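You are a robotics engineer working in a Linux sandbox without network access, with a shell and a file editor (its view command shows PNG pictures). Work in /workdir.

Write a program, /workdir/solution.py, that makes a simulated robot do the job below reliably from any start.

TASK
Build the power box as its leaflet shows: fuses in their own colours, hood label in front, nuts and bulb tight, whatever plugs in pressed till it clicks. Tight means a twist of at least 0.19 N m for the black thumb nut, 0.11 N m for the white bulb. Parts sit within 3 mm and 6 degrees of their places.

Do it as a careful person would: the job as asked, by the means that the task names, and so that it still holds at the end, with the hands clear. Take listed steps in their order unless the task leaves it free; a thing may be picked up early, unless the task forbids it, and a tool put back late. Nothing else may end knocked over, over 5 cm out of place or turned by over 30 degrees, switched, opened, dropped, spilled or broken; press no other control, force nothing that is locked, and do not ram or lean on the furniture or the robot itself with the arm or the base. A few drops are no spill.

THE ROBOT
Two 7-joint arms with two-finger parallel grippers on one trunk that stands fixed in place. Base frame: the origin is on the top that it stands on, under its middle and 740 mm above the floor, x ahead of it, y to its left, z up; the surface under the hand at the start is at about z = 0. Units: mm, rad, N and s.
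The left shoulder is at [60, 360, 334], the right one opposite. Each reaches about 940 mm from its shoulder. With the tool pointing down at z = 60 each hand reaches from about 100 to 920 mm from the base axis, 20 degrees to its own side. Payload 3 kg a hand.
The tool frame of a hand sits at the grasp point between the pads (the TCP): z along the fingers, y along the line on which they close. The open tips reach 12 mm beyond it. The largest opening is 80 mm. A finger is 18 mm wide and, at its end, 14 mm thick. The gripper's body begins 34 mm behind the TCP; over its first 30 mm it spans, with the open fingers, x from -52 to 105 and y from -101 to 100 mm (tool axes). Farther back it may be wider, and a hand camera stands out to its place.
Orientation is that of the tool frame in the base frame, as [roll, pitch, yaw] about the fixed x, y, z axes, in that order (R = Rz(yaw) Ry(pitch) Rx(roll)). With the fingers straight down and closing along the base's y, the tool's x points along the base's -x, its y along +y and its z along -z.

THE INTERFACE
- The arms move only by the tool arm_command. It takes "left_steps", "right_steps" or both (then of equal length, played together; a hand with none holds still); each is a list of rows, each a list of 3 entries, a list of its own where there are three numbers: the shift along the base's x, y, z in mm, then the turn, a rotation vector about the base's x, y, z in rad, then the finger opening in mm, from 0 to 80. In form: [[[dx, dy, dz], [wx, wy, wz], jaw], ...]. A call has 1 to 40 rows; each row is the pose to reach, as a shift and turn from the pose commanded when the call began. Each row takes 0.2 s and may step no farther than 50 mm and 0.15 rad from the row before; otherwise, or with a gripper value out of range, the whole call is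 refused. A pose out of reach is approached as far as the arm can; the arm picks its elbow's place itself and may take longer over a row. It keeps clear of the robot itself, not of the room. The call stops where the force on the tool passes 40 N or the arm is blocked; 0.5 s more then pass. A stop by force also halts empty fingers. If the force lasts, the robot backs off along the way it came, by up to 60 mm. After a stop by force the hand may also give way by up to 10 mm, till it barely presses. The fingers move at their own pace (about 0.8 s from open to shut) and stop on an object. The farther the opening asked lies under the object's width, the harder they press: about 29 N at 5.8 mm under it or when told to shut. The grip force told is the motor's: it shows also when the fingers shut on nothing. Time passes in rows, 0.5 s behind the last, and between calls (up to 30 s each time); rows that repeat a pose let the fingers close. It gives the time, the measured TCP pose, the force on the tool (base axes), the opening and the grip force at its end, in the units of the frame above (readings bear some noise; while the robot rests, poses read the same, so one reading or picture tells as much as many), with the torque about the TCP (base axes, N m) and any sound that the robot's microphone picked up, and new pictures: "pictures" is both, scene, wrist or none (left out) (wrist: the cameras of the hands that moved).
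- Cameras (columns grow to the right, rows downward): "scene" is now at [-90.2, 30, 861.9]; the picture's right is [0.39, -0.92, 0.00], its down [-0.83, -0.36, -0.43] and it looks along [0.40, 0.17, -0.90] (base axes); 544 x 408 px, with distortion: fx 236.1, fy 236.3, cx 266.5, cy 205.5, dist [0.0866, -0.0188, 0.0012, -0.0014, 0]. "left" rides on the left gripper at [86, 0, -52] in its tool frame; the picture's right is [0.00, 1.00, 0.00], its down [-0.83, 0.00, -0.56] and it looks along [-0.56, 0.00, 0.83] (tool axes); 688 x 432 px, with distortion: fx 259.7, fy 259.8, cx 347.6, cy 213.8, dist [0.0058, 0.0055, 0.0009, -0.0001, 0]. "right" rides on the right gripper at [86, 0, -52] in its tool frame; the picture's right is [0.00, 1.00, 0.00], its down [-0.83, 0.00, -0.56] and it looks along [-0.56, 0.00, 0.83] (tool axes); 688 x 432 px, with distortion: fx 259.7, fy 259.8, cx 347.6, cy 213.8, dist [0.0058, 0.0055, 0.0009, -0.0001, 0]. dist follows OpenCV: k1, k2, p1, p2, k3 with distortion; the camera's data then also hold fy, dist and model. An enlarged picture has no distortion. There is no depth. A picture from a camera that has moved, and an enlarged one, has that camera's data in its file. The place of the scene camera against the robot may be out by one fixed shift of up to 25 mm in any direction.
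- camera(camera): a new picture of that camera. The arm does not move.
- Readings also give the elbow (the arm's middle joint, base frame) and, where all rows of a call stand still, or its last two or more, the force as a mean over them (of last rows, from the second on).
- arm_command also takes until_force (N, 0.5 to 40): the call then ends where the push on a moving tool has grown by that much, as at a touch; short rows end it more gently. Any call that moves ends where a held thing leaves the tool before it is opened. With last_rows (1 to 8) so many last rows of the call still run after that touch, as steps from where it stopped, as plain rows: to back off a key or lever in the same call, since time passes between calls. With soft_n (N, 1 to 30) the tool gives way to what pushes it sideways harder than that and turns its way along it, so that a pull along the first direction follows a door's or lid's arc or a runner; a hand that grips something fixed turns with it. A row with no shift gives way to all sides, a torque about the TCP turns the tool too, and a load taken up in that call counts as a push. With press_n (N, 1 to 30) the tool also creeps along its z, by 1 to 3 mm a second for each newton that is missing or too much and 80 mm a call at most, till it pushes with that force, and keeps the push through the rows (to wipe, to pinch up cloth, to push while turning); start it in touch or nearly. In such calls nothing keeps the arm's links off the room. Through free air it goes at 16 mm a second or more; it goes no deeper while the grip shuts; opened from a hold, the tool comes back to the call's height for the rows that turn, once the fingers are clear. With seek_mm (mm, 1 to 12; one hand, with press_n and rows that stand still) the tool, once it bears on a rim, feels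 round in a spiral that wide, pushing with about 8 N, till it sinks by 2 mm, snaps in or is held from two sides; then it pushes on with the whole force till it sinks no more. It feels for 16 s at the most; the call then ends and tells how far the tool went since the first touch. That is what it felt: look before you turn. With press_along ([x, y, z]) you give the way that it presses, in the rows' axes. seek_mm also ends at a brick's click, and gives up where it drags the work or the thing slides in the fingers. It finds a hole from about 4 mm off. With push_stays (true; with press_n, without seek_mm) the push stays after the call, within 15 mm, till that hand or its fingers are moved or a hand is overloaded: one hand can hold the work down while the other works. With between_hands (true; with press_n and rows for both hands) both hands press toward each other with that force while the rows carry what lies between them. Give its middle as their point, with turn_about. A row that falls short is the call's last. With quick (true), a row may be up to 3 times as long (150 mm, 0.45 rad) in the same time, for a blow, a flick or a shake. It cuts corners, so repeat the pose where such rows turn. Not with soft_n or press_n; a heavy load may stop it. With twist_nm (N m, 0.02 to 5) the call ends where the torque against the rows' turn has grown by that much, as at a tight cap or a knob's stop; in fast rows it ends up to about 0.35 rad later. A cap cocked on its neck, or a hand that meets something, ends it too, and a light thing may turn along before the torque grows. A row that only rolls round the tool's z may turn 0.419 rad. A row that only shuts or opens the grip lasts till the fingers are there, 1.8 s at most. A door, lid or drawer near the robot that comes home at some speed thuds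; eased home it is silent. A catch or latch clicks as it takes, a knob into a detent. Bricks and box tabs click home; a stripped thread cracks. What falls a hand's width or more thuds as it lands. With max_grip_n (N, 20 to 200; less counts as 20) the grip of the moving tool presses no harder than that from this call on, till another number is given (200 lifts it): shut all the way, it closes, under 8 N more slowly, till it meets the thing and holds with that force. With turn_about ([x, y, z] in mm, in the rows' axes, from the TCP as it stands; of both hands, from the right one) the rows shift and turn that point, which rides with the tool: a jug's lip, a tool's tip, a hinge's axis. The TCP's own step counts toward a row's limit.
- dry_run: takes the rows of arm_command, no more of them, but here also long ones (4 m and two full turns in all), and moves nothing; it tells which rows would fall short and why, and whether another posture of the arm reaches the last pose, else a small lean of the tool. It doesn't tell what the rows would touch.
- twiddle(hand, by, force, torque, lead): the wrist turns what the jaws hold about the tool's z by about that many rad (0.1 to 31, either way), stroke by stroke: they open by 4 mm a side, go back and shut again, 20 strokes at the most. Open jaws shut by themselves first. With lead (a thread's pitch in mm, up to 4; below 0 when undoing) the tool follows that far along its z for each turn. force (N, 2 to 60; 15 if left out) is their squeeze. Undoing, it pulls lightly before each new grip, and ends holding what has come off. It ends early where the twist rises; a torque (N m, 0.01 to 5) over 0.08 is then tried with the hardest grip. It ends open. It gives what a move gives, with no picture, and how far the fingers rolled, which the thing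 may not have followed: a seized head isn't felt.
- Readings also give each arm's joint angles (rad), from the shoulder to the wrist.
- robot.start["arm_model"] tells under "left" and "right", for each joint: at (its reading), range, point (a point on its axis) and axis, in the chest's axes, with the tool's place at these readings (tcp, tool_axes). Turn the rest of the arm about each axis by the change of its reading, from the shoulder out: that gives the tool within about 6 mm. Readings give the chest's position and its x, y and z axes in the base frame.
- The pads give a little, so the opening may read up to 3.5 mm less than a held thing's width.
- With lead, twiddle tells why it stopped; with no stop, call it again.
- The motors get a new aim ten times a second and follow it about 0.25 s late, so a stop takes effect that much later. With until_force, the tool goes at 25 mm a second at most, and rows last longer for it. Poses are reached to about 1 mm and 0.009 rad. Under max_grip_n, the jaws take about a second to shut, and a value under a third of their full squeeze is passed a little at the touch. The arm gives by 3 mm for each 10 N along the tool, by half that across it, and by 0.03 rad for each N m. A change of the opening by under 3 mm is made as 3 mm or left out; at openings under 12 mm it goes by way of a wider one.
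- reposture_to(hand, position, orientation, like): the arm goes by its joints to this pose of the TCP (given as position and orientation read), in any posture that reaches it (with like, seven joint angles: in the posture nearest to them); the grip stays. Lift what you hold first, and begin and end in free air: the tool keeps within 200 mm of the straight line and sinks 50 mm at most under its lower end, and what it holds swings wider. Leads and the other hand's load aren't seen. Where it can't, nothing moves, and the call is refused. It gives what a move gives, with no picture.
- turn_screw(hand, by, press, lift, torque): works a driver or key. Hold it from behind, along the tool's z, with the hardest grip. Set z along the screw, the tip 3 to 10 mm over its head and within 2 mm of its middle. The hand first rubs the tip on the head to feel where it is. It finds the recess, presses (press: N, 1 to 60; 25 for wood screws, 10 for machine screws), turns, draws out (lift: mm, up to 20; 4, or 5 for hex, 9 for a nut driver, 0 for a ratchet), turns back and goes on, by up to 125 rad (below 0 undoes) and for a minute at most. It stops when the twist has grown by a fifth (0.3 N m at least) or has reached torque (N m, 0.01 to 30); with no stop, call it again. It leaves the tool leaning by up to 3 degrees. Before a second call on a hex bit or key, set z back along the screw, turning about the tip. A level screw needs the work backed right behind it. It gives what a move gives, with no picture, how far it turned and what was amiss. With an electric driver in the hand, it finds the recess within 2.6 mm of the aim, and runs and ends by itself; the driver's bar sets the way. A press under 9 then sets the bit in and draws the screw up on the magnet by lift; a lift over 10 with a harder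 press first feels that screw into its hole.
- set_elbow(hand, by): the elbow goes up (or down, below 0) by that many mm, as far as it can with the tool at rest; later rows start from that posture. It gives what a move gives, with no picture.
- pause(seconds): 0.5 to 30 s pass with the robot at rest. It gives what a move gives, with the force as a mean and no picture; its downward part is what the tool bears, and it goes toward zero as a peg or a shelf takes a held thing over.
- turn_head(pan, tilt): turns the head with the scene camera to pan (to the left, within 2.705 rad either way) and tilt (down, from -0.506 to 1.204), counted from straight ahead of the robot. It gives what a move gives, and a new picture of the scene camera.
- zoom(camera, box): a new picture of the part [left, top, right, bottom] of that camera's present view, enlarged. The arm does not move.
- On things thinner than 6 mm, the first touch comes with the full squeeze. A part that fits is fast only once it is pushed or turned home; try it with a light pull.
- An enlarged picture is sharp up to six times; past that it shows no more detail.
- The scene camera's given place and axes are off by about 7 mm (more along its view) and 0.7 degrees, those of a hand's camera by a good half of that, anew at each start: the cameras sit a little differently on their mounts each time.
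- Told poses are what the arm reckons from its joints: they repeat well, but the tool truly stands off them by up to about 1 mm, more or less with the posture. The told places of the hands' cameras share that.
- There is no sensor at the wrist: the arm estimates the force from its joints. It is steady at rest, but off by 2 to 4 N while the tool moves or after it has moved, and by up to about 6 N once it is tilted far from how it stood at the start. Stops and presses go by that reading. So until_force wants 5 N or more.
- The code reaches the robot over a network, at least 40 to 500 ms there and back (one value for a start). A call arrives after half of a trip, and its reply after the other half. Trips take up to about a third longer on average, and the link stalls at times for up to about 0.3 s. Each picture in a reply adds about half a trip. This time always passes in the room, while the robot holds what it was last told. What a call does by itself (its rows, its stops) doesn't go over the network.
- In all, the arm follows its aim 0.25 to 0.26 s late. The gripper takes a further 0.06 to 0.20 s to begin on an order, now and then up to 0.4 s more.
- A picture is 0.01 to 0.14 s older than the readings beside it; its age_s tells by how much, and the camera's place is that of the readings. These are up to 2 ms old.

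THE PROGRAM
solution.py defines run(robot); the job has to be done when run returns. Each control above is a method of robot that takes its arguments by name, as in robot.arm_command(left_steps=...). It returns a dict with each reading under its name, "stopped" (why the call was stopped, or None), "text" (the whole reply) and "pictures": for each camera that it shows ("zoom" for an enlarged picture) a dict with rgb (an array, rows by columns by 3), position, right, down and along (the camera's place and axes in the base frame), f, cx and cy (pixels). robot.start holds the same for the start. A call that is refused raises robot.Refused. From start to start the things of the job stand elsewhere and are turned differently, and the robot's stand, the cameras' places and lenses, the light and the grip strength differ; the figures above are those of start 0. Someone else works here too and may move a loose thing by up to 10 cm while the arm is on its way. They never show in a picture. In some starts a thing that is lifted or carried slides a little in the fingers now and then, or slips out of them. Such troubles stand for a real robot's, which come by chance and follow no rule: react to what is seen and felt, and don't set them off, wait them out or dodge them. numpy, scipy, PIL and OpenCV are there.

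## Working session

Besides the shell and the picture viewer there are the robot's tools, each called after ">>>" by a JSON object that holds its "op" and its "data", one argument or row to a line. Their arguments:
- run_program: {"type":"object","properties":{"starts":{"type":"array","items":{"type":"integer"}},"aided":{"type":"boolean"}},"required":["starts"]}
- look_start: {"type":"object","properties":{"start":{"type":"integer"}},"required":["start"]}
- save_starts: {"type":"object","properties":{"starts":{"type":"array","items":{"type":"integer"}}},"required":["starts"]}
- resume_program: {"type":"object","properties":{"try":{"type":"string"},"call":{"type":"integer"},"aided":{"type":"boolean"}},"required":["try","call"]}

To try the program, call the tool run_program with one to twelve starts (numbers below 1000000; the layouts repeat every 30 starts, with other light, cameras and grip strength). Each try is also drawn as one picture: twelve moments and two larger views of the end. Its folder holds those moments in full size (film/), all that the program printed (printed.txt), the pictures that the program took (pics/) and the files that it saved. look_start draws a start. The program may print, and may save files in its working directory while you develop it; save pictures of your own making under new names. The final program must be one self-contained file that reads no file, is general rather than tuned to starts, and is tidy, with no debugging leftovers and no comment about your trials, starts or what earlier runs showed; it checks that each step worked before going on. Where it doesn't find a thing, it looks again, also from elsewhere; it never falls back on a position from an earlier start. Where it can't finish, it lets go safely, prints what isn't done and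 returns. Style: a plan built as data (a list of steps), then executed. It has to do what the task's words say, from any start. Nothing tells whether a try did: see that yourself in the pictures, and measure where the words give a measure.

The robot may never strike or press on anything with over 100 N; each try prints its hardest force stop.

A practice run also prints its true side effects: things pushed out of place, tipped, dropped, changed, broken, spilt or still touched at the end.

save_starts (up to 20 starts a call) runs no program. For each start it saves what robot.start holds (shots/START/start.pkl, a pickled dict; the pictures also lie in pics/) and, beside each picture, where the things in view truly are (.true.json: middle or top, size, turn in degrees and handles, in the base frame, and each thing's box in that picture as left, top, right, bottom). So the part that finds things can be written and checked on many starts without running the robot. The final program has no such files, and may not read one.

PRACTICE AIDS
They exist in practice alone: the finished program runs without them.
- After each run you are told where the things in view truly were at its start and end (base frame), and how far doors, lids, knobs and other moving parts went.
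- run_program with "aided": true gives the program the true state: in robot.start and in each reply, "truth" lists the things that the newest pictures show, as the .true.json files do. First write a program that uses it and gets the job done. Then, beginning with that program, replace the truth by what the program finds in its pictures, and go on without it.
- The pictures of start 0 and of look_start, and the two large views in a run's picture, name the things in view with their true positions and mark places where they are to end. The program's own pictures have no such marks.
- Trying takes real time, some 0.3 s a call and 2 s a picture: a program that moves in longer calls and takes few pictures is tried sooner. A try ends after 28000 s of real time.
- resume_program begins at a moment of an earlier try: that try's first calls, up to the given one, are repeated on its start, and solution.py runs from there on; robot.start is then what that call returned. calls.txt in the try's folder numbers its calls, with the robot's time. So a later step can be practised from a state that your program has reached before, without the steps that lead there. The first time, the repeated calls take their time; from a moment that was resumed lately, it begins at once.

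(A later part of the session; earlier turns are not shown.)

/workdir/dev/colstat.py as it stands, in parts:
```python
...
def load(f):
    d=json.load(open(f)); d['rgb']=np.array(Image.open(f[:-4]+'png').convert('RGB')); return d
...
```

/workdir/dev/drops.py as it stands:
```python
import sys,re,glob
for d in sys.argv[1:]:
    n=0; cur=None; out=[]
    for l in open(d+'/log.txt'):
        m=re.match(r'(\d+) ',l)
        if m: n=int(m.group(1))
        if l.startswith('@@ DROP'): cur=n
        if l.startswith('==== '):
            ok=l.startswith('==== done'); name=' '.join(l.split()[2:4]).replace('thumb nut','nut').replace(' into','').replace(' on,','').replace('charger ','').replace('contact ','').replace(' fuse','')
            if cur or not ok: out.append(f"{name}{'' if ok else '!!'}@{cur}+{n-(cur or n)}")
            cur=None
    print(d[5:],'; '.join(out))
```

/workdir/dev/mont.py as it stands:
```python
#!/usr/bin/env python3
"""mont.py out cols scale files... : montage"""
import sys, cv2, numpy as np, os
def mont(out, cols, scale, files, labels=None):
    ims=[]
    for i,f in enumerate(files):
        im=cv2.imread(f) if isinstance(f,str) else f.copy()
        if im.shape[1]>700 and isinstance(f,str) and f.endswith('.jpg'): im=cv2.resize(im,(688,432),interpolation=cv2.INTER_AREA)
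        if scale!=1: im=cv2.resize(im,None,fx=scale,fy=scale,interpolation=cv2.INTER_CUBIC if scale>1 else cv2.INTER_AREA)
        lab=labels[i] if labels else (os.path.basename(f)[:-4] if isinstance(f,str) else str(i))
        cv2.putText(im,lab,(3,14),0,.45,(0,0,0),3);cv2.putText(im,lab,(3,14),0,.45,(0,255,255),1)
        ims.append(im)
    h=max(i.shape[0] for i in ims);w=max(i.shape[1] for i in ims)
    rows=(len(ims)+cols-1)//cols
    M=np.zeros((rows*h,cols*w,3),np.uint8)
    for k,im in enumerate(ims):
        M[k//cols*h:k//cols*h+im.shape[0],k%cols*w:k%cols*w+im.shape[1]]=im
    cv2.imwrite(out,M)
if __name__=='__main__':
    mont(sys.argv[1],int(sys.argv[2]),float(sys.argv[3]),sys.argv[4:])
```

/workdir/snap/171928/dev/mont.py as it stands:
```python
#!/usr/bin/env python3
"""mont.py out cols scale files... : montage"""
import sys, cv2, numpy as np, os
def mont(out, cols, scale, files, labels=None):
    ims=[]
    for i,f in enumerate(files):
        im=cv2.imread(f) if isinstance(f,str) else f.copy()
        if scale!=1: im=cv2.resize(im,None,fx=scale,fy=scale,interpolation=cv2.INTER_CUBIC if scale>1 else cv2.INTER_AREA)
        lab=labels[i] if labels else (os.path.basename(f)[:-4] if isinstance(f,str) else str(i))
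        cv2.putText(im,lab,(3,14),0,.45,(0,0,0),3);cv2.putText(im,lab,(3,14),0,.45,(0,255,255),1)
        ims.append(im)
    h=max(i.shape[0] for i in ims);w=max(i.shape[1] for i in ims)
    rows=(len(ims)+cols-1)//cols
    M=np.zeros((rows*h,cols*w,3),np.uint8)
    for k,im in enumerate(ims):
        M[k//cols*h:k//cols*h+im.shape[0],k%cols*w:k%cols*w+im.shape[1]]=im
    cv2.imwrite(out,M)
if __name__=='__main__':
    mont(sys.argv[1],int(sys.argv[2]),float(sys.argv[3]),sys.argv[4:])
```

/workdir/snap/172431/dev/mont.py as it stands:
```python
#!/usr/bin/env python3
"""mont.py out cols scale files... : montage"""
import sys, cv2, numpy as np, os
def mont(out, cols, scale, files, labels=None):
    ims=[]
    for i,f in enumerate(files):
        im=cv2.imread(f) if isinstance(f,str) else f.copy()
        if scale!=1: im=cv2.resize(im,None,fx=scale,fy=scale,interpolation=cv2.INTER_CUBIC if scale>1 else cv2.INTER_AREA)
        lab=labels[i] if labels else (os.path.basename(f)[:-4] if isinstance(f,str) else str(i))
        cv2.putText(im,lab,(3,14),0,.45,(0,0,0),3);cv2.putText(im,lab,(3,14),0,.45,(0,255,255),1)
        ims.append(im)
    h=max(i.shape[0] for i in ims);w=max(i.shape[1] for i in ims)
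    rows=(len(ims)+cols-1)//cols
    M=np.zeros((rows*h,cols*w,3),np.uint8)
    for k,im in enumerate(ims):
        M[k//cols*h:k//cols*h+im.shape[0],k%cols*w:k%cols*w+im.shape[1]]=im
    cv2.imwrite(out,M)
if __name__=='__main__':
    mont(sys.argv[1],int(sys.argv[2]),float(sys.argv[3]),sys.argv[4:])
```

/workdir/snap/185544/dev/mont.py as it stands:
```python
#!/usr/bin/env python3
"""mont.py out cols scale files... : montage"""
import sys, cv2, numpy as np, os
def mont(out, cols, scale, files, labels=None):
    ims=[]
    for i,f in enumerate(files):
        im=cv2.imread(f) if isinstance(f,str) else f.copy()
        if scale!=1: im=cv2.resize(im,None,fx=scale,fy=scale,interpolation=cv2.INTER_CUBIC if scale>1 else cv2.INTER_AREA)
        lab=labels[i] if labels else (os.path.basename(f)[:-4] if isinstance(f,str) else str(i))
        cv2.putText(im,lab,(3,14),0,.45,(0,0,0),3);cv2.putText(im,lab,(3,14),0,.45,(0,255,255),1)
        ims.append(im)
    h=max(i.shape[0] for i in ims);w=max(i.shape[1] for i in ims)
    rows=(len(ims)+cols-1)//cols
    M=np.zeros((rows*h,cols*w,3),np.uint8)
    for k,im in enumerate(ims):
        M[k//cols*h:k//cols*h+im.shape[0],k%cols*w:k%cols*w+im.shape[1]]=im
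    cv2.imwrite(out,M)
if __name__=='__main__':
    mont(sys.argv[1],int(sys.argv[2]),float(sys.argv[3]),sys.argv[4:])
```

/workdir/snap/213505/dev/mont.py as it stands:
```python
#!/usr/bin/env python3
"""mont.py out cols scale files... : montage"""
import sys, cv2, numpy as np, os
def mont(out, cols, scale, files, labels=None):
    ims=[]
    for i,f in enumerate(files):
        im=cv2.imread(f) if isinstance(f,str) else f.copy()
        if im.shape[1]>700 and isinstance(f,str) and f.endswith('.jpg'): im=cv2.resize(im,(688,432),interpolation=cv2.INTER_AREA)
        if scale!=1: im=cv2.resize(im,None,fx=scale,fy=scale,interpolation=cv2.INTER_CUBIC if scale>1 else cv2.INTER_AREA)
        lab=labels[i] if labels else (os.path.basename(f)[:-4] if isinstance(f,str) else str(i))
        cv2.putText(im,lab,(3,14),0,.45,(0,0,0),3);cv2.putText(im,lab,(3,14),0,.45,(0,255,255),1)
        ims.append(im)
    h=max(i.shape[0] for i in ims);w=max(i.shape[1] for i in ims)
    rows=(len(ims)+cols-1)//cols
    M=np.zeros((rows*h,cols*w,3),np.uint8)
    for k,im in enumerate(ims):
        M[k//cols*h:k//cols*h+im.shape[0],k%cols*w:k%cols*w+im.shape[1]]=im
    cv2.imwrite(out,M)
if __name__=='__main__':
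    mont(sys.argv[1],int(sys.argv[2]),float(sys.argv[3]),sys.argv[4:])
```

```bash
cd /workdir; python dev/drops.py runs/054_*; cat dev/span.py dev/sn.sh; for r in runs/054_*; do echo $r $(grep -c "lies otherwise" $r/log.txt) $(grep -c "SETBACK" $r/log.txt); done
```

```text
054_start205 cell 1@53+49; cell 5@222+61; red@381+63
054_start206 cell 1@67+39; cell 4@202+74; cell 6@408+139; red@569+134; board!!@779+180; nut@1032+96; nut@1146+118; bulb!!@1377+420
054_start207 red@248+132; board@504+91
054_start208 cell 5@182+52; red@337+51; board@569+65; nut@693+120; nut!!@None+0; hood@1043+625; plug@1683+40; bulb!!@1743+1356
054_start209 cell 2@81+39; cell 4@168+36; cell 6!!@336+148; nut!!@891+468; bulb@1454+78
054_start210 cell 3@113+37; cell 5@283+38; blue@444+106; relay!!@591+199; board!!@None+0; nut@1333+110
054_start211 cell 4!!@160+171; cell 6!!@390+216; red@625+143; plate!!@1009+321; nut!!@None+0; nut!!@None+0; bulb@1673+87
054_start212 cell 1@52+37; cell 3@137+54; cell 4@210+105; cell 5@369+44; blue@675+136; board!!@861+227; plug@1378+86
054_start213 cell 3@125+42; blue!!@343+430; relay!!@808+113; plate!!@975+301; nut!!@1403+437; plug@2185+38; bulb@2250+108
054_start214 cell 2@85+36; cell 6!!@None+0; red!!@358+490; blue@871+93; board!!@None+0; hood!!@1422+207
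import sys,re,glob,os
sys.path.insert(0,os.path.dirname(__file__))
d,a,b=sys.argv[1],int(sys.argv[2]),int(sys.argv[3]); pat=sys.argv[4] if len(sys.argv)>4 else r'^(--|!!|@@|====|   search)|FAILED|thud|leant'
d=d if '/' in d else 'runs/'+d
n=0
for l in open(d+'/log.txt'):
    m=re.match(r'(\d+) ',l)
    if m: n=int(m.group(1))
    if a<=n<=b and re.search(pat,l): print(n,re.sub(r' +',' ',re.sub(r'cpu \d+|SETBACK|bonus','',l)).strip()[:int(os.environ.get('W',135))].replace('. ',' ').replace('[ ','['))
#!/bin/bash
# sn.sh run from to pattern [cols] [scale]: montage of overlays
F=$(ls /workdir/runs/$1/s[0-9]*_*.jpg | awk -F/ -v a=$2 -v b=$3 '{n=substr($NF,2,4)+0; if(n>=a&&n<=b)print}' | grep -E "${4:-.}" | head -${N:-12})
rm -f /workdir/dev/v/a.png; python /workdir/dev/mont.py /workdir/dev/v/a.png ${5:-4} ${6:-0.45} $F
runs/054_start205 7 20
runs/054_start206 15 57
runs/054_start207 1 9
runs/054_start208 1 62
runs/054_start209 0 46
runs/054_start210 10 25
runs/054_start211 23 74
runs/054_start212 12 48
runs/054_start213 2 85
runs/054_start214 2 87
```

```bash
cd /workdir; W=120 python dev/span.py 054_start206 779 960 | head -50; echo; W=120 python dev/span.py 054_start212 861 1092 | head -50
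```

```text
779 @@ DROP charger board into its slot [44 -14 6.]
780 780 arm_co r 1x(0.0 0.0 0.0 r0.0 j55) -> t 1271.2 326.9 229.6 173.1 F -1.2 0.2 -1.0 w 54.5 0.1 heard: thud, thud Tz -0.0
781 !! the charger board slipped out of the fingers
781 -- find_again charger board [327.1 229.2 0.1] [61.9 0.3 0.3]
781 -- relocate charger board [327.1 229.2 0.1] [61.9 0.3 0.3]
783 search charger board 0.44 s0.60 b-0.16 [129.2 269.5 1 ] [-15.5 84 -0 ]
783 -- free charger board [129.2 269.5 1 ] [-15.5 84 -0 ]
783 -- touch charger board [129.2 269.5 1 ] [-15.5 84 -0 ]
783 !! the charger board is out of reach
783 -- find_again charger board [129.2 269.5 1 ] [-15.5 84 -0 ]
783 -- relocate charger board [129.2 269.5 1 ] [-15.5 84 -0 ]
789 search charger board 0.53 s0.61 b0.00 [131.8 273.2 1 ] [-16.7 84 0 ]
789 -- free charger board [131.8 273.2 1 ] [-16.7 84 0 ]
789 -- touch charger board [131.8 273.2 1 ] [-16.7 84 0 ]
789 !! the charger board is out of reach
789 -- find_again charger board [131.8 273.2 1 ] [-16.7 84 0 ]
789 -- relocate charger board [131.8 273.2 1 ] [-16.7 84 0 ]
795 search charger board 0.52 s0.65 b-0.00 [132.8 272.4 1 ] [-16.4 84 0 ]
795 -- free charger board [132.8 272.4 1 ] [-16.4 84 0 ]
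795 -- touch charger board [132.8 272.4 1 ] [-16.4 84 0 ]
795 !! the charger board is out of reach
795 -- find_again charger board [132.8 272.4 1 ] [-16.4 84 0 ]
795 -- relocate charger board [132.8 272.4 1 ] [-16.4 84 0 ]
801 search charger board 0.48 s0.96 b0.08 [-84.7 247.8 -0 ] [-179.7 -0 0.3]
807 search charger board 0.68 s0.79 b-0.02 [132.6 270.4 7.9] [-5 88 11.5]
807 -- free charger board [132.6 270.4 7.9] [-5 88 11.5]
807 -- touch charger board [132.6 270.4 7.9] [-5 88 11.5]
814 search charger board 0.64 s0.84 b0.00 [132.6 273.8 1 ] [-16.4 84 -0 ]
818 !! the arm didn't get where it was sent
818 -- free charger board [132.7 273.8 3.5] [-18.2 84.5 -1.9]
818 -- touch charger board [132.7 273.8 3.5] [-18.2 84.5 -1.9]
818 !! the charger board is out of reach
818 -- find_again charger board [132.7 273.8 3.5] [-18.2 84.5 -1.9]
818 -- relocate charger board [132.7 273.8 3.5] [-18.2 84.5 -1.9]
822 search charger board 0.53 s0.65 b-0.00 [133.1 272.6 1 ] [-16.5 84 0 ]
822 -- free charger board [133.1 272.6 1 ] [-16.5 84 0 ]
822 -- touch charger board [133.1 272.6 1 ] [-16.5 84 0 ]
822 !! the charger board is out of reach
822 -- find_again charger board [133.1 272.6 1 ] [-16.5 84 0 ]
822 -- relocate charger board [133.1 272.6 1 ] [-16.5 84 0 ]
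828 search charger board 0.53 s0.61 b0.00 [132.1 273.1 1 ] [-16.5 84 0 ]
828 -- free charger board [132.1 273.1 1 ] [-16.5 84 0 ]
828 -- touch charger board [132.1 273.1 1 ] [-16.5 84 0 ]
828 !! the charger board is out of reach
828 -- find_again charger board [132.1 273.1 1 ] [-16.5 84 0 ]
828 -- relocate charger board [132.1 273.1 1 ] [-16.5 84 0 ]
834 search charger board 0.47 s0.95 b0.08 [-85.2 244.8 -0 ] [-179.7 -0 0.3]
840 search charger board 0.61 s0.66 b-0.14 [132 272.8 1 ] [-16.7 84 0 ]
840 -- free charger board [132 272.8 1 ] [-16.7 84 0 ]
840 -- touch charger board [132 272.8 1 ] [-16.7 84 0 ]

861 @@ DROP charger board into its slot [-17 -20 21.]
862 862 arm_co r 1x(0.0 0.0 0.0 r0.0 j54) -> t 1874.8 291.6 400.8 182.2 F -0.4 0.9 -2.7 w 54.5 0.0 heard: thud hardest press
863 !! the charger board slipped out of the fingers
863 -- find_again charger board [290.6 401.2 0.1] [-91.9 0 -0.1]
865 -- relocate charger board [290.6 401.2 0.1] [-91.9 0 -0.1]
868 search charger board 0.42 s0.39 b0.00 [288.7 501.5 25.4] [61.7 20.3 92.4]
868 -- take charger board [288.7 501.5 25.4] [61.7 20.3 92.4] left cost 3.4 jaw 16 [335.8 477.4 28.6] [131 -43.7 -151.3]
884 search charger board 0.31 s0.00 b0.00 [325.8 537.6 106.7] [-172.8 0 0 ]
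884 !! the charger board isn't where it was
884 -- find_again charger board [288.7 501.5 25.4] [61.7 20.3 92.4]
884 -- relocate charger board [288.7 501.5 25.4] [61.7 20.3 92.4]
888 search charger board 0.18 s0.22 b0.00 [323.7 507.7 1 ] [-121.5 84 0 ]
894 search charger board 0.31 s0.36 b0.00 [334.9 462.4 25.3] [-130.2 -6.1 83 ]
900 search charger board 0.45 s0.50 b-0.08 [305.1 497.7 13.2] [50.1 -26.5 32 ]
900 -- take charger board [305.1 497.7 13.2] [50.1 -26.5 32 ] right cost 0.6 jaw 54 [315.5 462.4 57.9] [54.3 -20 -149.7]
920 search charger board 0.12 s0.33 b0.08 [321 480.9 -0 ] [35.3 -0.6 0.1]
920 !! the charger board isn't where it was
920 -- find_again charger board [305.1 497.7 13.2] [50.1 -26.5 32 ]
920 -- relocate charger board [305.1 497.7 13.2] [50.1 -26.5 32 ]
923 search charger board 0.49 s0.97 b-0.00 [113.2 690.3 107.8] [-90.5 84 0 ]
929 search charger board 0.37 s0.75 b0.08 [89.6 487.4 0.1] [54.8 0 0.1]
935 search charger board 0.48 s0.95 b-0.14 [-61.9 980.7 1 ] [-52.9 84 0.1]
946 search charger board 0.39 s0.77 b-0.08 [413.7 435.1 38.2] [-91.1 0.4 90.2]
952 search charger board 0.25 s0.57 b0.08 [358 283.5 5 ] [-32.6 -1.3 0.3]
958 search charger board 0.23 s0.38 b0.00 [318.4 443.9 76.2] [27.9 -0 90 ]
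964 search charger board 0.31 s0.63 b-0.08 [338.8 468.9 3.7] [105.2 19.7 9.5]
975 search charger board 0.00 s0.00 b0.08 [-42 -444.7 5 ] [0 0 0.]
975 !! the charger board is nowhere to be seen
975 -- find_again charger board [305.1 497.7 13.2] [50.1 -26.5 32 ]
975 -- relocate charger board [305.1 497.7 13.2] [50.1 -26.5 32 ]
985 search charger board 0.50 s0.50 b-0.16 [337.8 470.8 20.8] [-120.1 -22.1 88.5]
985 -- free charger board [337.8 470.8 20.8] [-120.1 -22.1 88.5]
985 -- touch charger board [337.8 470.8 20.8] [-120.1 -22.1 88.5]
994 search charger board 0.35 s0.56 b0.05 [304.6 479.5 0 ] [-120.6 -2.4 -3.2]
994 !! the charger board isn't where it was
994 -- find_again charger board [337.8 470.8 20.8] [-120.1 -22.1 88.5]
994 -- relocate charger board [337.8 470.8 20.8] [-120.1 -22.1 88.5]
998 search charger board 0.49 s0.42 b-0.02 [319.1 516.4 1 ] [-111.1 84 -0.1]
998 -- free charger board [319.1 516.4 1 ] [-111.1 84 -0.1]
998 -- touch charger board [319.1 516.4 1 ] [-111.1 84 -0.1]
998 !! the charger board is out of reach
998 -- find_again charger board [319.1 516.4 1 ] [-111.1 84 -0.1]
998 -- relocate charger board [319.1 516.4 1 ] [-111.1 84 -0.1]
1004 search charger board 0.45 s0.45 b0.04 [309.3 490.3 0.4] [-117 -2.1 -4.5]
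1004 -- free charger board [309.3 490.3 0.4] [-117 -2.1 -4.5]
1004 -- touch charger board [309.3 490.3 0.4] [-117 -2.1 -4.5]
1004 !! the charger board is out of reach
1004 -- find_again charger board [309.3 490.3 0.4] [-117 -2.1 -4.5]
1004 -- relocate charger board [309.3 490.3 0.4] [-117 -2.1 -4.5]
1010 search charger board 0.54 s0.48 b0.00 [331.4 475.9 29.2] [-117.3 -16.4 86.7]Exception ignored on flushing sys.stdout:
BrokenPipeError: [Errno 32] Broken pipe
```

```bash
cd /workdir; python dev/mont.py dev/v/a.png 3 0.6 runs/054_start206/s0789_search* runs/054_start206/s0814_search* runs/054_start212/s0868_search* runs/054_start212/s0884_search* runs/054_start212/s0920_search* runs/054_start212/s0994_search*; W=120 python dev/span.py 054_start214 195 330 2>/dev/null | head -24;  W=120 python dev/span.py 054_start214 960 1170 2>/dev/null| head -30
```

```text
198 -- deliver cell [168.3 254.2 50.6] [-5.2 0.5 0.4]
212 ==== done cell 5 into its well
212 -- free cell [232.4 434.5 68 ] [-10.4 0 -180 ]
212 -- touch cell [232.4 434.5 68 ] [-10.4 0 -180 ]
221 search cell 0.48 s0.48 b-0.08 [227.9 425.5 68.6] [8.5 2.8 158.4]
221 !! the cell lies otherwise than was thought
221 -- free cell [227.9 425.5 68.6] [-9.5 -4.4 158.7]
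221 -- touch cell [227.9 425.5 68.6] [-9.5 -4.4 158.7]
227 !! the arm didn't get where it was sent
227 -- free cell [227.9 425.5 68.6] [-9.5 -4.4 158.7]
227 -- touch cell [227.9 425.5 68.6] [-9.5 -4.4 158.7]
232 !! the arm didn't get where it was sent
232 -- free cell [227.9 425.5 68.6] [-9.5 -4.4 158.7]
232 -- touch cell [227.9 425.5 68.6] [-9.5 -4.4 158.7]
237 !! the arm didn't get where it was sent
237 -- free cell [227.9 425.5 68.6] [-9.5 -4.4 158.7]
237 -- touch cell [227.9 425.5 68.6] [-9.5 -4.4 158.7]
242 !! the arm didn't get where it was sent
242 -- free cell [227.9 425.5 68.6] [-9.5 -4.4 158.7]
242 -- touch cell [227.9 425.5 68.6] [-9.5 -4.4 158.7]
247 !! the arm didn't get where it was sent
247 -- free cell [227.9 425.5 68.6] [-9.5 -4.4 158.7]
247 -- touch cell [227.9 425.5 68.6] [-9.5 -4.4 158.7]
252 !! the arm didn't get where it was sent
964 ==== done blue fuse into the blue holder
964 -- free relay [524.5 30 14 ] [-24.9 90 0 ]
964 -- touch relay [524.5 30 14 ] [-24.9 90 0 ]
967 fit check_neighbours rack 0.04 n54 [0 0 0 0 0 0.] FAILED
967 !! the rack isn't where it was
967 -- find_again rack [454.8 -13.7 -0.1] [-90.6 0 0.1]
967 -- relocate rack [454.8 -13.7 -0.1] [-90.6 0 0.1]
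971 search rack 0.90 s0.83 b0.08 [457.2 -35.8 -0.1] [-69.5 -0 0 ]
971 -- find_again charger board [454.2 -74.5 4.8] [-90.6 -3.3 0.1]
971 -- relocate charger board [454.2 -74.5 4.8] [-90.6 -3.3 0.1]
977 search charger board 0.45 s0.91 b0.07 [209.1 -111.7 -0 ] [-179.6 -0.1 0.6]
983 search charger board 0.45 s0.91 b-0.01 [180.5 81.3 1 ] [-18.6 84 0 ]
989 search charger board 0.60 s0.74 b-0.14 [771.1 70 1 ] [-120.3 84 0 ]
989 -- free relay [524.5 30 14 ] [-24.9 90 0 ]
989 -- touch relay [524.5 30 14 ] [-24.9 90 0 ]
1000 search relay 0.80 s0.66 b0.01 [525.6 31.5 14 ] [-25.6 90 0 ]
1008 search relay 0.79 s0.64 b-0.00 [526.3 -20.8 14 ] [-27 90 -1.9]
1008 -- take relay [526.3 -20.8 14 ] [-27 90 -1.9] right cost 0.6 jaw 34 [555.8 -34.7 19.7] [154.9 -45 -180 ]
1012 search relay 0.82 s0.67 b0.00 [525.4 -22.1 14 ] [173.8 90 -161.2]
1023 -- deliver relay [525.6 -23.2 62.8] [-24.1 87.2 1.1]
1042 ==== done relay into its socket
1042 -- free charger board [771.1 70 1 ] [-120.3 84 0 ]
1042 -- touch charger board [771.1 70 1 ] [-120.3 84 0 ]
1042 !! the charger board is out of reach
1042 -- find_again charger board [771.1 70 1 ] [-120.3 84 0 ]
1042 -- relocate charger board [771.1 70 1 ] [-120.3 84 0 ]
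1046 search charger board 0.61 s0.71 b-0.14 [770.2 68.1 1 ] [-120.4 84 0 ]
1046 -- free charger board [770.2 68.1 1 ] [-120.4 84 0 ]
1046 -- touch charger board [770.2 68.1 1 ] [-120.4 84 0 ]
1046 !! the charger board is out of reach[ WARN:0@0.007] global loadsave.cpp:275 findDecoder imread_('runs/054_start206/s0789_search*'): can't open/read file: check file path/integrity
Traceback (most recent call last):
  File "/workdir/dev/mont.py", line 20, in <module>
    mont(sys.argv[1],int(sys.argv[2]),float(sys.argv[3]),sys.argv[4:])
    ~~~~^^^^^^^^^^^^^^^^^^^^^^^^^^^^^^^^^^^^^^^^^^^^^^^^^^^^^^^^^^^^^^
  File "/workdir/dev/mont.py", line 8, in mont
    if im.shape[1]>700 and isinstance(f,str) and f.endswith('.jpg'): im=cv2.resize(im,(688,432),interpolation=cv2.INTER_AREA)
       ^^^^^^^^
AttributeError: 'NoneType' object has no attribute 'shape'
```

View /workdir/dev/v/a.png

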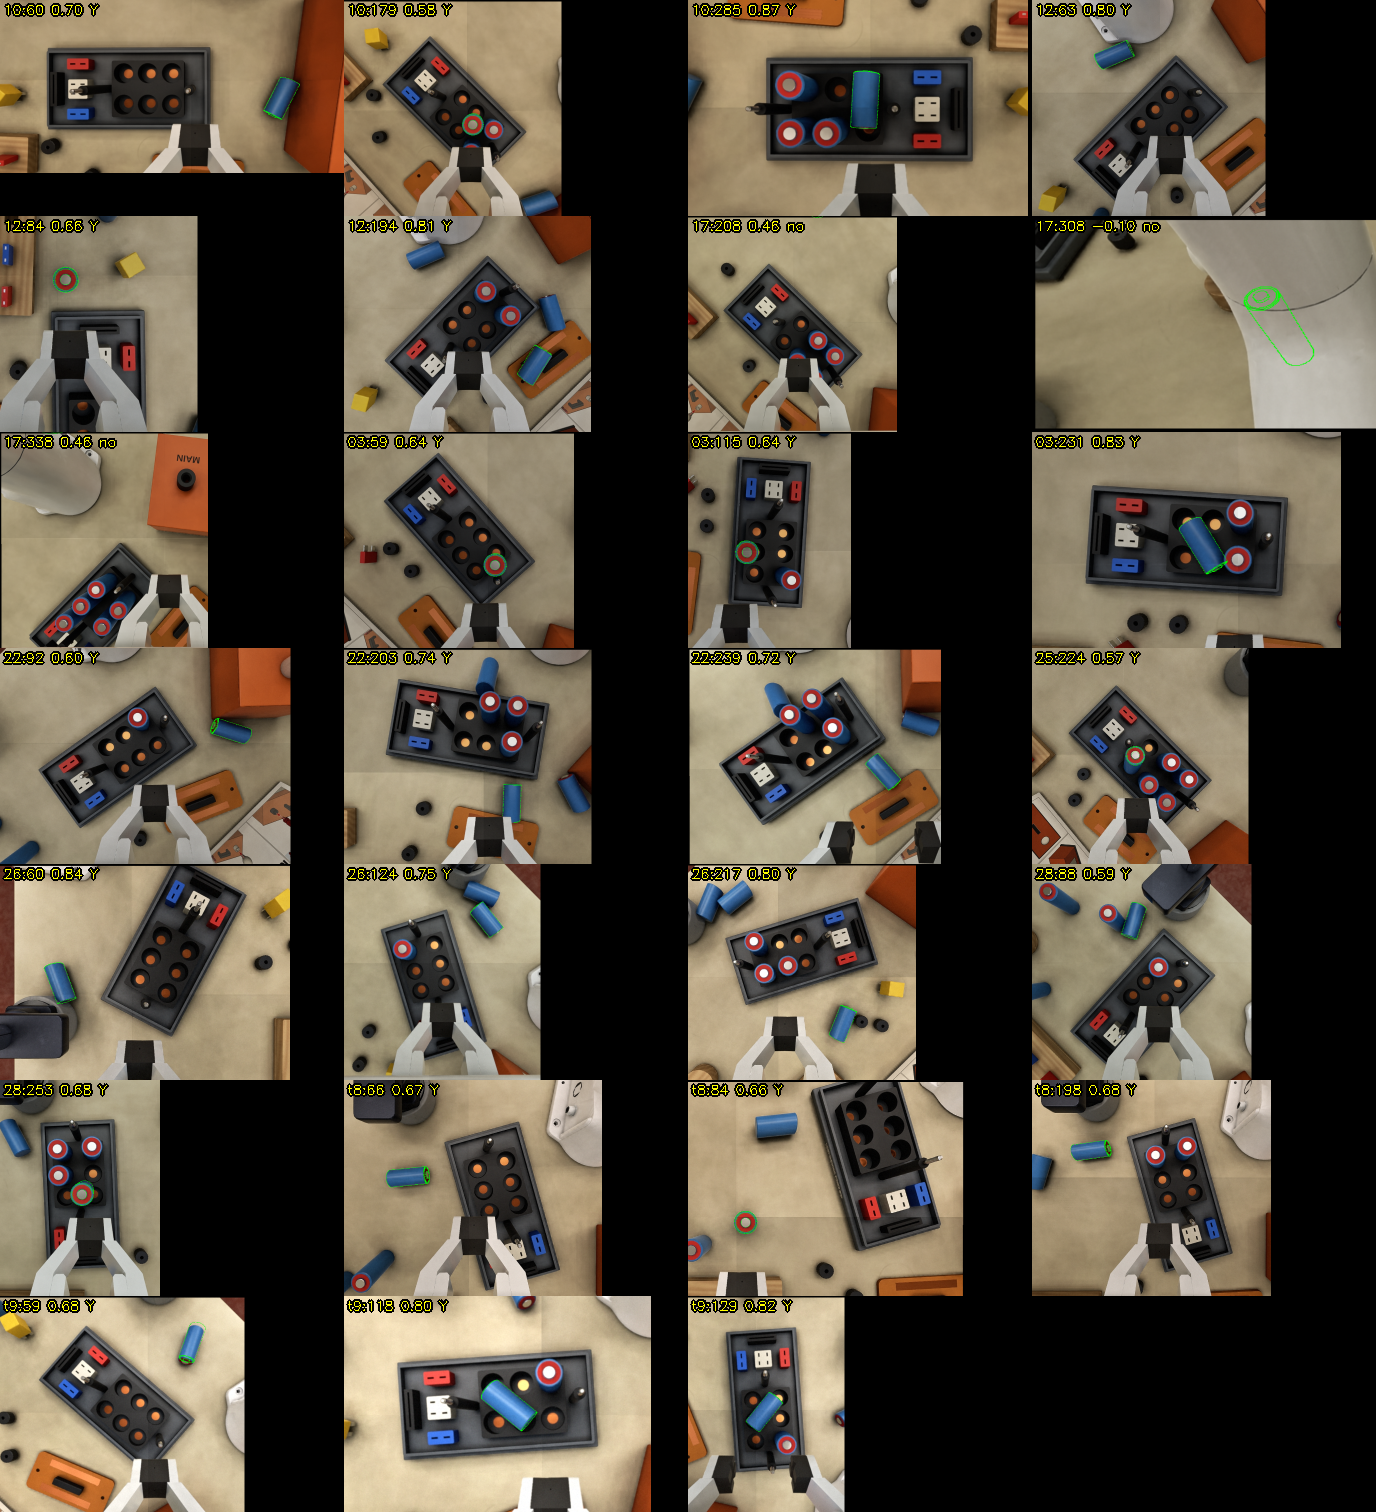

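```bash
cd /workdir; rm dev/v/a.png; f(){ ls runs/054_start$1/s*_search* | awk -F/ -v a=$2 '{n=substr($NF,2,4)+0; if(n>=a){print; exit}}'; }; python dev/mont.py dev/v/a.png 3 0.55 $(f 206 789) $(f 206 814) $(f 212 868) $(f 212 884) $(f 212 920) $(f 214 221); W=150 python dev/span.py 054_start214 850 967 '^(--|!!|@@|====|   search|   along)|FAILED|thud|leant|stopped' 2>/dev/null| head -40
```

```text
853 -- take blue fuse [455.8 -35.2 7.9] [-17.1 0.3 -0.3] right cost 0.2 jaw 35 [456.6 -33.2 38.4] [-107 -30.3 179.7]
856 search blue fuse 0.50 s0.77 b0.08 [455.7 -33.2 7.9] [161 -0 0.]
866 along rack False 0.08 n135 0.12 n130
871 @@ DROP blue fuse into the blue holder [-36 25 5.]
873 !! the blue fuse slipped out of the fingers
873 -- find_again blue fuse [309.4 197.6 0.1] [-89.9 -0.3 -0.3]
873 -- relocate blue fuse [309.4 197.6 0.1] [-89.9 -0.3 -0.3]
875 search blue fuse 0.36 s0.72 b0.08 [75.6 144.1 0.1] [89.6 -0.2 -0 ]
881 search blue fuse 0.44 s0.90 b0.00 [109.8 284.3 18 ] [-89.9 -0.6 2.2]
887 search blue fuse 0.79 s0.68 b-0.01 [327.1 -71.2 4.5] [103.3 -0 90 ]
887 -- take blue fuse [327.1 -71.2 4.5] [103.3 -0 90 ] left cost 0.4 jaw 35 [340.9 -68 15.1] [-166.7 15 180 ]
908 fit check_neighbours rack 0.17 n306 [0 0 0 0 0 0.] FAILED
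908 search blue fuse 0.80 s0.81 b0.01 [327.5 -69.9 4.5] [103.4 0 90 ]
920 -- pass_on
920 -- hand_over left cost 0.1 jaw 34 [490 -130 190.] [107.6 27.4 -145.6] right cost 0.1 jaw 15 [509.3 -289 224.2] [-179.9 -29.6 107.7]
939 -- deliver blue fuse [483.1 -119.3 176.7] [1.3 29.7 72.7]
964 ==== done blue fuse into the blue holder
964 -- free relay [524.5 30 14 ] [-24.9 90 0 ]
964 -- touch relay [524.5 30 14 ] [-24.9 90 0 ]
967 fit check_neighbours rack 0.04 n54 [0 0 0 0 0 0.] FAILED
967 !! the rack isn't where it was
967 -- find_again rack [454.8 -13.7 -0.1] [-90.6 0 0.1]
967 -- relocate rack [454.8 -13.7 -0.1] [-90.6 0 0.1]
```

View /workdir/dev/v/a.png

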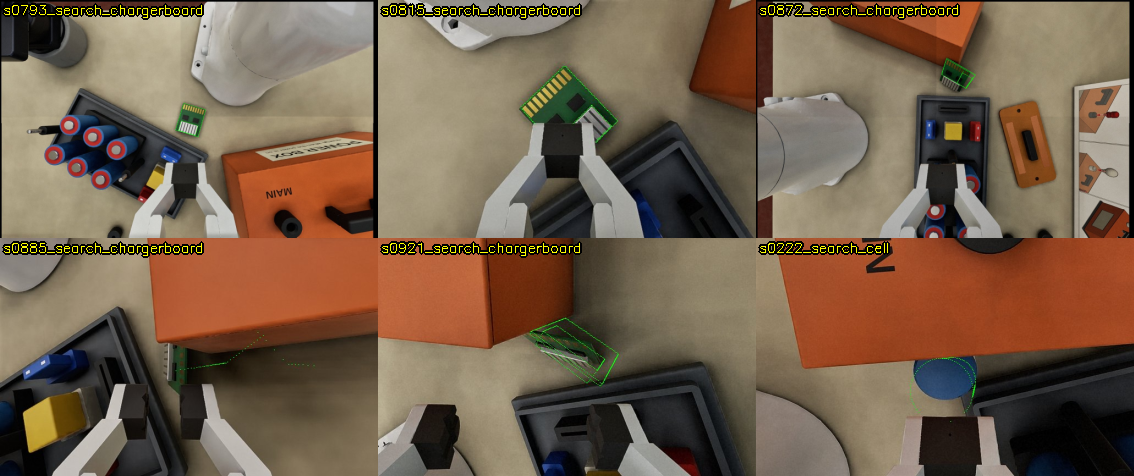

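```bash
cd /workdir; W=170 python dev/span.py 054_start214 857 871 '.' 2>/dev/null| grep -v "== state" | head -30; grep -h "along" runs/05[024]_*/log.txt | grep rack | awk '{print $3,$4,$6}' | sort -k2 -n | awk '$2<0.62 || $1=="True"' | tr '\n' ';'; grep -h "along" runs/05[024]_*/log.txt | grep -c rack; dev/sn.sh 054_start214 856 875 . 3 0.55
```

```text
858 858 arm_co r 1x(-0.4 2.2 0.0 r2.0 j35) -> t 1582.2 456.1 -31.9 88.2 F -1.1 -0.6 2.1 w 35.0 0.0 Tz 0.17
859 859 arm_co r 1x(0.3 0.6 -27.9 r0.3 j35) -> t 1583.0 456.7 -31.0 60.1 F -0.6 -1.2 2.8 w 35.0 0.1 Tz 0.05
859 fit reach_for blue fuse 0.70 n489 [0.3 -0.2 0.3 -0.1 -0.4 -0.1]
861 861 arm_co r 1x(-0.1 -0.5 0.5 r0.3 j35) -> t 1584.2 456.5 -31.0 60.4 F -0.7 -1.3 2.3 w 35.0 0.0 Tz 0.06
862 862 arm_co r 1x(0.1 -0.5 0.2 r0.6 j35) -> t 1585.0 457.5 -32.1 61.4 F -3.0 0.4 2.0 w 35.0 0.0 Tz 0.13
863 863 arm_co r 3x(-0.9 0.6 -22.8 r0.3 j35) until_force=8 -> t 1586.6 456.1 -31.5 38.8 F -1.7 -2.3 2.8 w 35.0 0.1 Tz 0.08
864 864 arm_co r 1x(0.5 0.0 -0.2 r0.3 j35) -> t 1587.5 456.2 -31.6 38.6 F -2.2 -3.5 3.4 w 35.0 0.1 Tz 0.07
865 865 arm_co r 1x(0.0 0.0 0.0 r0.0 j0) -> t 1588.5 456.7 -31.2 38.4 F -1.8 -2.3 3.3 w 28.5 38.2 Tz -0.11
866 866 arm_co r 1x(0.0 0.0 10.0 r0.0 j0) -> t 1589.4 456.3 -31.9 47.1 F -2.2 1.6 -2.1 w 28.6 37.4 Tz -0.05
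866 along rack False 0.08 n135 0.12 n130
868 868 arm_co r 2x(-0.1 0.3 41.5 r0.0 j0) -> t 1590.8 456.1 -30.7 89.9 F -2.3 1.3 -0.5 w 28.5 38.3 Tz 0.14
868 fit check_hold blue fuse 0.65 0.66 0.69 n262 [-0.6 0.3 0.9 -2.1 0.6 -0.6]
870 870 repost r -> t 1593.9 311.4 197.6 150.1 F 0.5 -0.8 0.2 w 28.5 37.7 Tz -0.19 q 0.918 0.56 0.134 1.756 0.393 1.126 0.81
871 871 arm_co r 1x(-0.1 -0.2 -0.3 r0.2 j0) -> t 1594.7 311.5 197.2 149.7 F -0.3 -2.1 0.4 w 28.5 37.9 Tz -0.21
871 @@ DROP blue fuse into the blue holder [-36 25 5.]
False 0.08 0.12;True 0.19 0.62;False 0.27 0.18;False 0.35 0.17;False 0.39 0.26;False 0.42 0.25;False 0.44 0.24;True 0.47 0.58;False 0.49 0.11;False 0.49 0.25;False 0.50 0.29;False 0.52 0.21;False 0.52 0.24;False 0.53 0.20;False 0.54 0.19;False 0.54 0.38;False 0.56 0.22;False 0.56 0.34;False 0.57 0.21;False 0.57 0.22;False 0.57 0.23;False 0.57 0.45;False 0.57 0.46;False 0.58 0.19;False 0.58 0.22;False 0.58 0.24;False 0.58 0.25;False 0.58 0.31;False 0.58 0.36;False 0.58 0.38;False 0.58 0.43;False 0.59 0.22;False 0.59 0.33;False 0.59 0.38;False 0.59 0.40;False 0.60 0.27;False 0.60 0.39;False 0.60 0.41;False 0.61 0.30;False 0.61 0.40;False 0.61 0.41;False 0.61 0.43;97
```

View /workdir/dev/v/a.png

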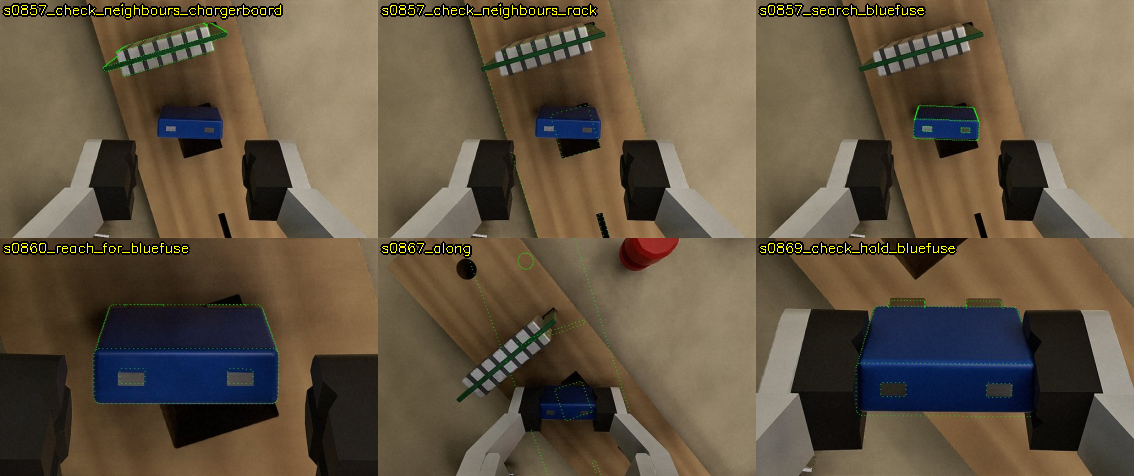

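```bash
cd /workdir; W=200 python dev/span.py 054_start214 850 1000 'heard|stopped|touch$|hardest' 2>/dev/null| head; dev/sn.sh 054_start214 876 990 'search|neigh' 4 0.45; grep -l "" runs/0[3-5]*_start{3,4,19,33,34,49,63,64,79,93,94,109,123,124,139,153,154,169,183,184,199,213,214}/log.txt 2>/dev/null | while read f; do echo $f $(grep "along rack" $f | awk '{print $3,$4,$6}' | tr '\n' ';') $(grep -c "rack isn't" $f); done
```

```text
961 961 arm_co r 5x(-0.1 -1.0 0.0 r0.0 j0) press_n=24 -> t 1729.2 346.8 172.3 43.6 F -5.3 -3.2 22.3 w 8.5 38.1 heard: snap Tz 0.09
runs/034_start79/log.txt 0
runs/040_start123/log.txt 0
runs/042_start123/log.txt 0
runs/040_start124/log.txt 0
runs/041_start124/log.txt 0
runs/042_start124/log.txt 1
runs/042_start139/log.txt 0
runs/050_start153/log.txt False 0.70 0.40;False 0.65 0.46;False 0.72 0.43;False 0.58 0.43; 0
runs/050_start169/log.txt False 0.66 0.17;False 0.64 0.32;False 0.67 0.47;False 0.64 0.26; 0
runs/054_start213/log.txt False 0.68 0.17;False 0.65 0.56;False 0.61 0.41;False 0.66 0.42; 0
runs/054_start214/log.txt False 0.63 0.39;False 0.08 0.12; 1
```

View /workdir/dev/v/a.png

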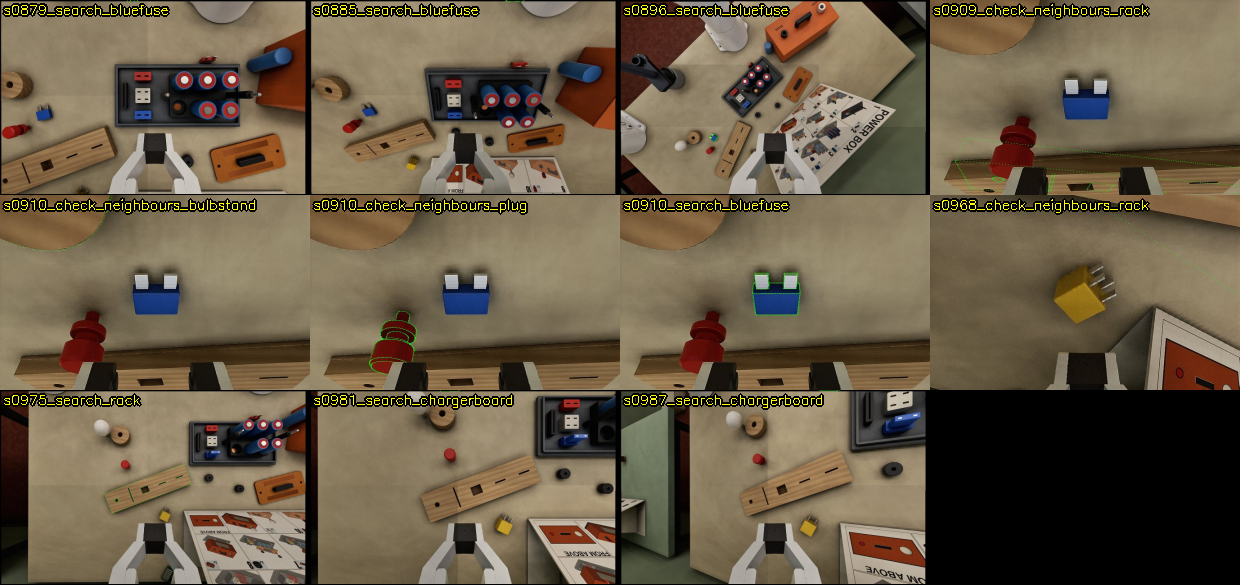

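```bash
cd /workdir; for s in 4 34 64 94 124 3 63 123 153 183 213 19 79 139 169 199; do for f in runs/0*_start$s/log.txt; do [ -f $f ] && echo "${f:5:13} $(grep -m1 -E 'take blue fuse' $f | sed 's/-- take blue fuse//; s/cpu.*//; s/  */ /g' | cut -c1-130) $(grep -c "rack isn't" $f)"; done; done 2>/dev/null | grep -v "^.\{13\}  0$"; python - <<'E'
import json,glob
for f in glob.glob('/workdir/shots/*/pics/*scene*.true.json')+glob.glob('/workdir/shots/*/*.true.json'):
    s=int(f.split('/')[3])
    if s%30 in (3,4,19,23) and 'scene' in f:
        for t in json.load(open(f)) if isinstance(json.load(open(f)),list) else json.load(open(f)).get('things',[]):
            if 'fuse' in t['name']: print(s,{k:v for k,v in t.items() if k not in('box','handles')})
E
```

```text
040_start124/  [456.4 -35.9 8. ] [-17.8 -0. -0.5] right cost 0.2 jaw 35 [458. -31. 36.3] [-107.8 -38. -180. ]  0
042_start124/  [456.6 -36.6 8. ] [-17.8 0. -0.4] right cost 0.2 jaw 35 [458.6 -30.2 36.2] [-107.8 -30.4 180. ]  1
040_start123/  [395.9 -38.9 7.9] [124. -0.1 -0.1] right cost 0.3 jaw 15 [395.9 -39. 34.9] [ -56. 0.1 -179.9]  0
042_start123/  [395.6 -38.8 7.9] [-56.1 0.1 -0.1] right cost 0.3 jaw 15 [395.6 -38.9 34.9] [-56.1 0.1 179.9]  0
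050_start153/  [395.7 -37.2 8. ] [124.5 -0.2 -0.4] right cost 0.3 jaw 15 [395.6 -37.4 35. ] [ -55.5 0.2 -179.6]  0
054_start213/  [395.9 -39.5 7.9] [-55.7 -0.2 0. ] right cost 0.3 jaw 15 [395.8 -39.5 34.9] [ -55.7 -0.2 -180. ]  0
042_start139/  [465.3 -47. 8. ] [76.1 -0.6 -0.2] right cost 0.0 jaw 15 [465.2 -47.3 35. ] [-103.9 0.6 -179.8]  0
050_start169/  [464.3 -46.9 10. ] [76.8 -1. 0.2] right cost 0.0 jaw 15 [464.3 -47.4 37. ] [-103.2 1. 179.8]  0
3 {'name': 'red fuse', 'centre': [395.0, 80.0, 25.0], 'size': [29.0, 9.0, 34.0], 'yaw': -90.0, 'tilt': 0, 'foot_top_z': [8.0, 42.0]}
3 {'name': 'blue fuse', 'centre': [396.0, -39.0, 25.0], 'size': [29.0, 9.0, 34.0], 'yaw': 125.0, 'tilt': 0, 'foot_top_z': [8.0, 42.0]}
23 {'name': 'red fuse', 'centre': [447.0, 53.0, 15.0], 'size': [29.0, 9.0, 34.0], 'yaw': 42.0, 'tilt': 90, 'foot_top_z': [0.0, 29.0]}
23 {'name': 'blue fuse', 'centre': [460.0, -162.0, 26.0], 'size': [29.0, 9.0, 34.0], 'yaw': 177.0, 'tilt': 0, 'foot_top_z': [9.0, 43.0]}
19 {'name': 'red fuse', 'centre': [464.0, 74.0, 25.0], 'size': [29.0, 9.0, 34.0], 'yaw': -90.0, 'tilt': 0, 'foot_top_z': [8.0, 42.0]}
19 {'name': 'blue fuse', 'centre': [465.0, -46.0, 25.0], 'size': [29.0, 9.0, 34.0], 'yaw': 77.0, 'tilt': 0, 'foot_top_z': [8.0, 42.0]}
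4 {'name': 'red fuse', 'centre': [457.0, 95.0, 25.0], 'size': [29.0, 9.0, 34.0], 'yaw': -91.0, 'tilt': 0, 'foot_top_z': [8.0, 42.0]}
4 {'name': 'blue fuse', 'centre': [456.0, -35.0, 26.0], 'size': [29.0, 9.0, 34.0], 'yaw': -18.0, 'tilt': 0, 'foot_top_z': [9.0, 43.0]}
```

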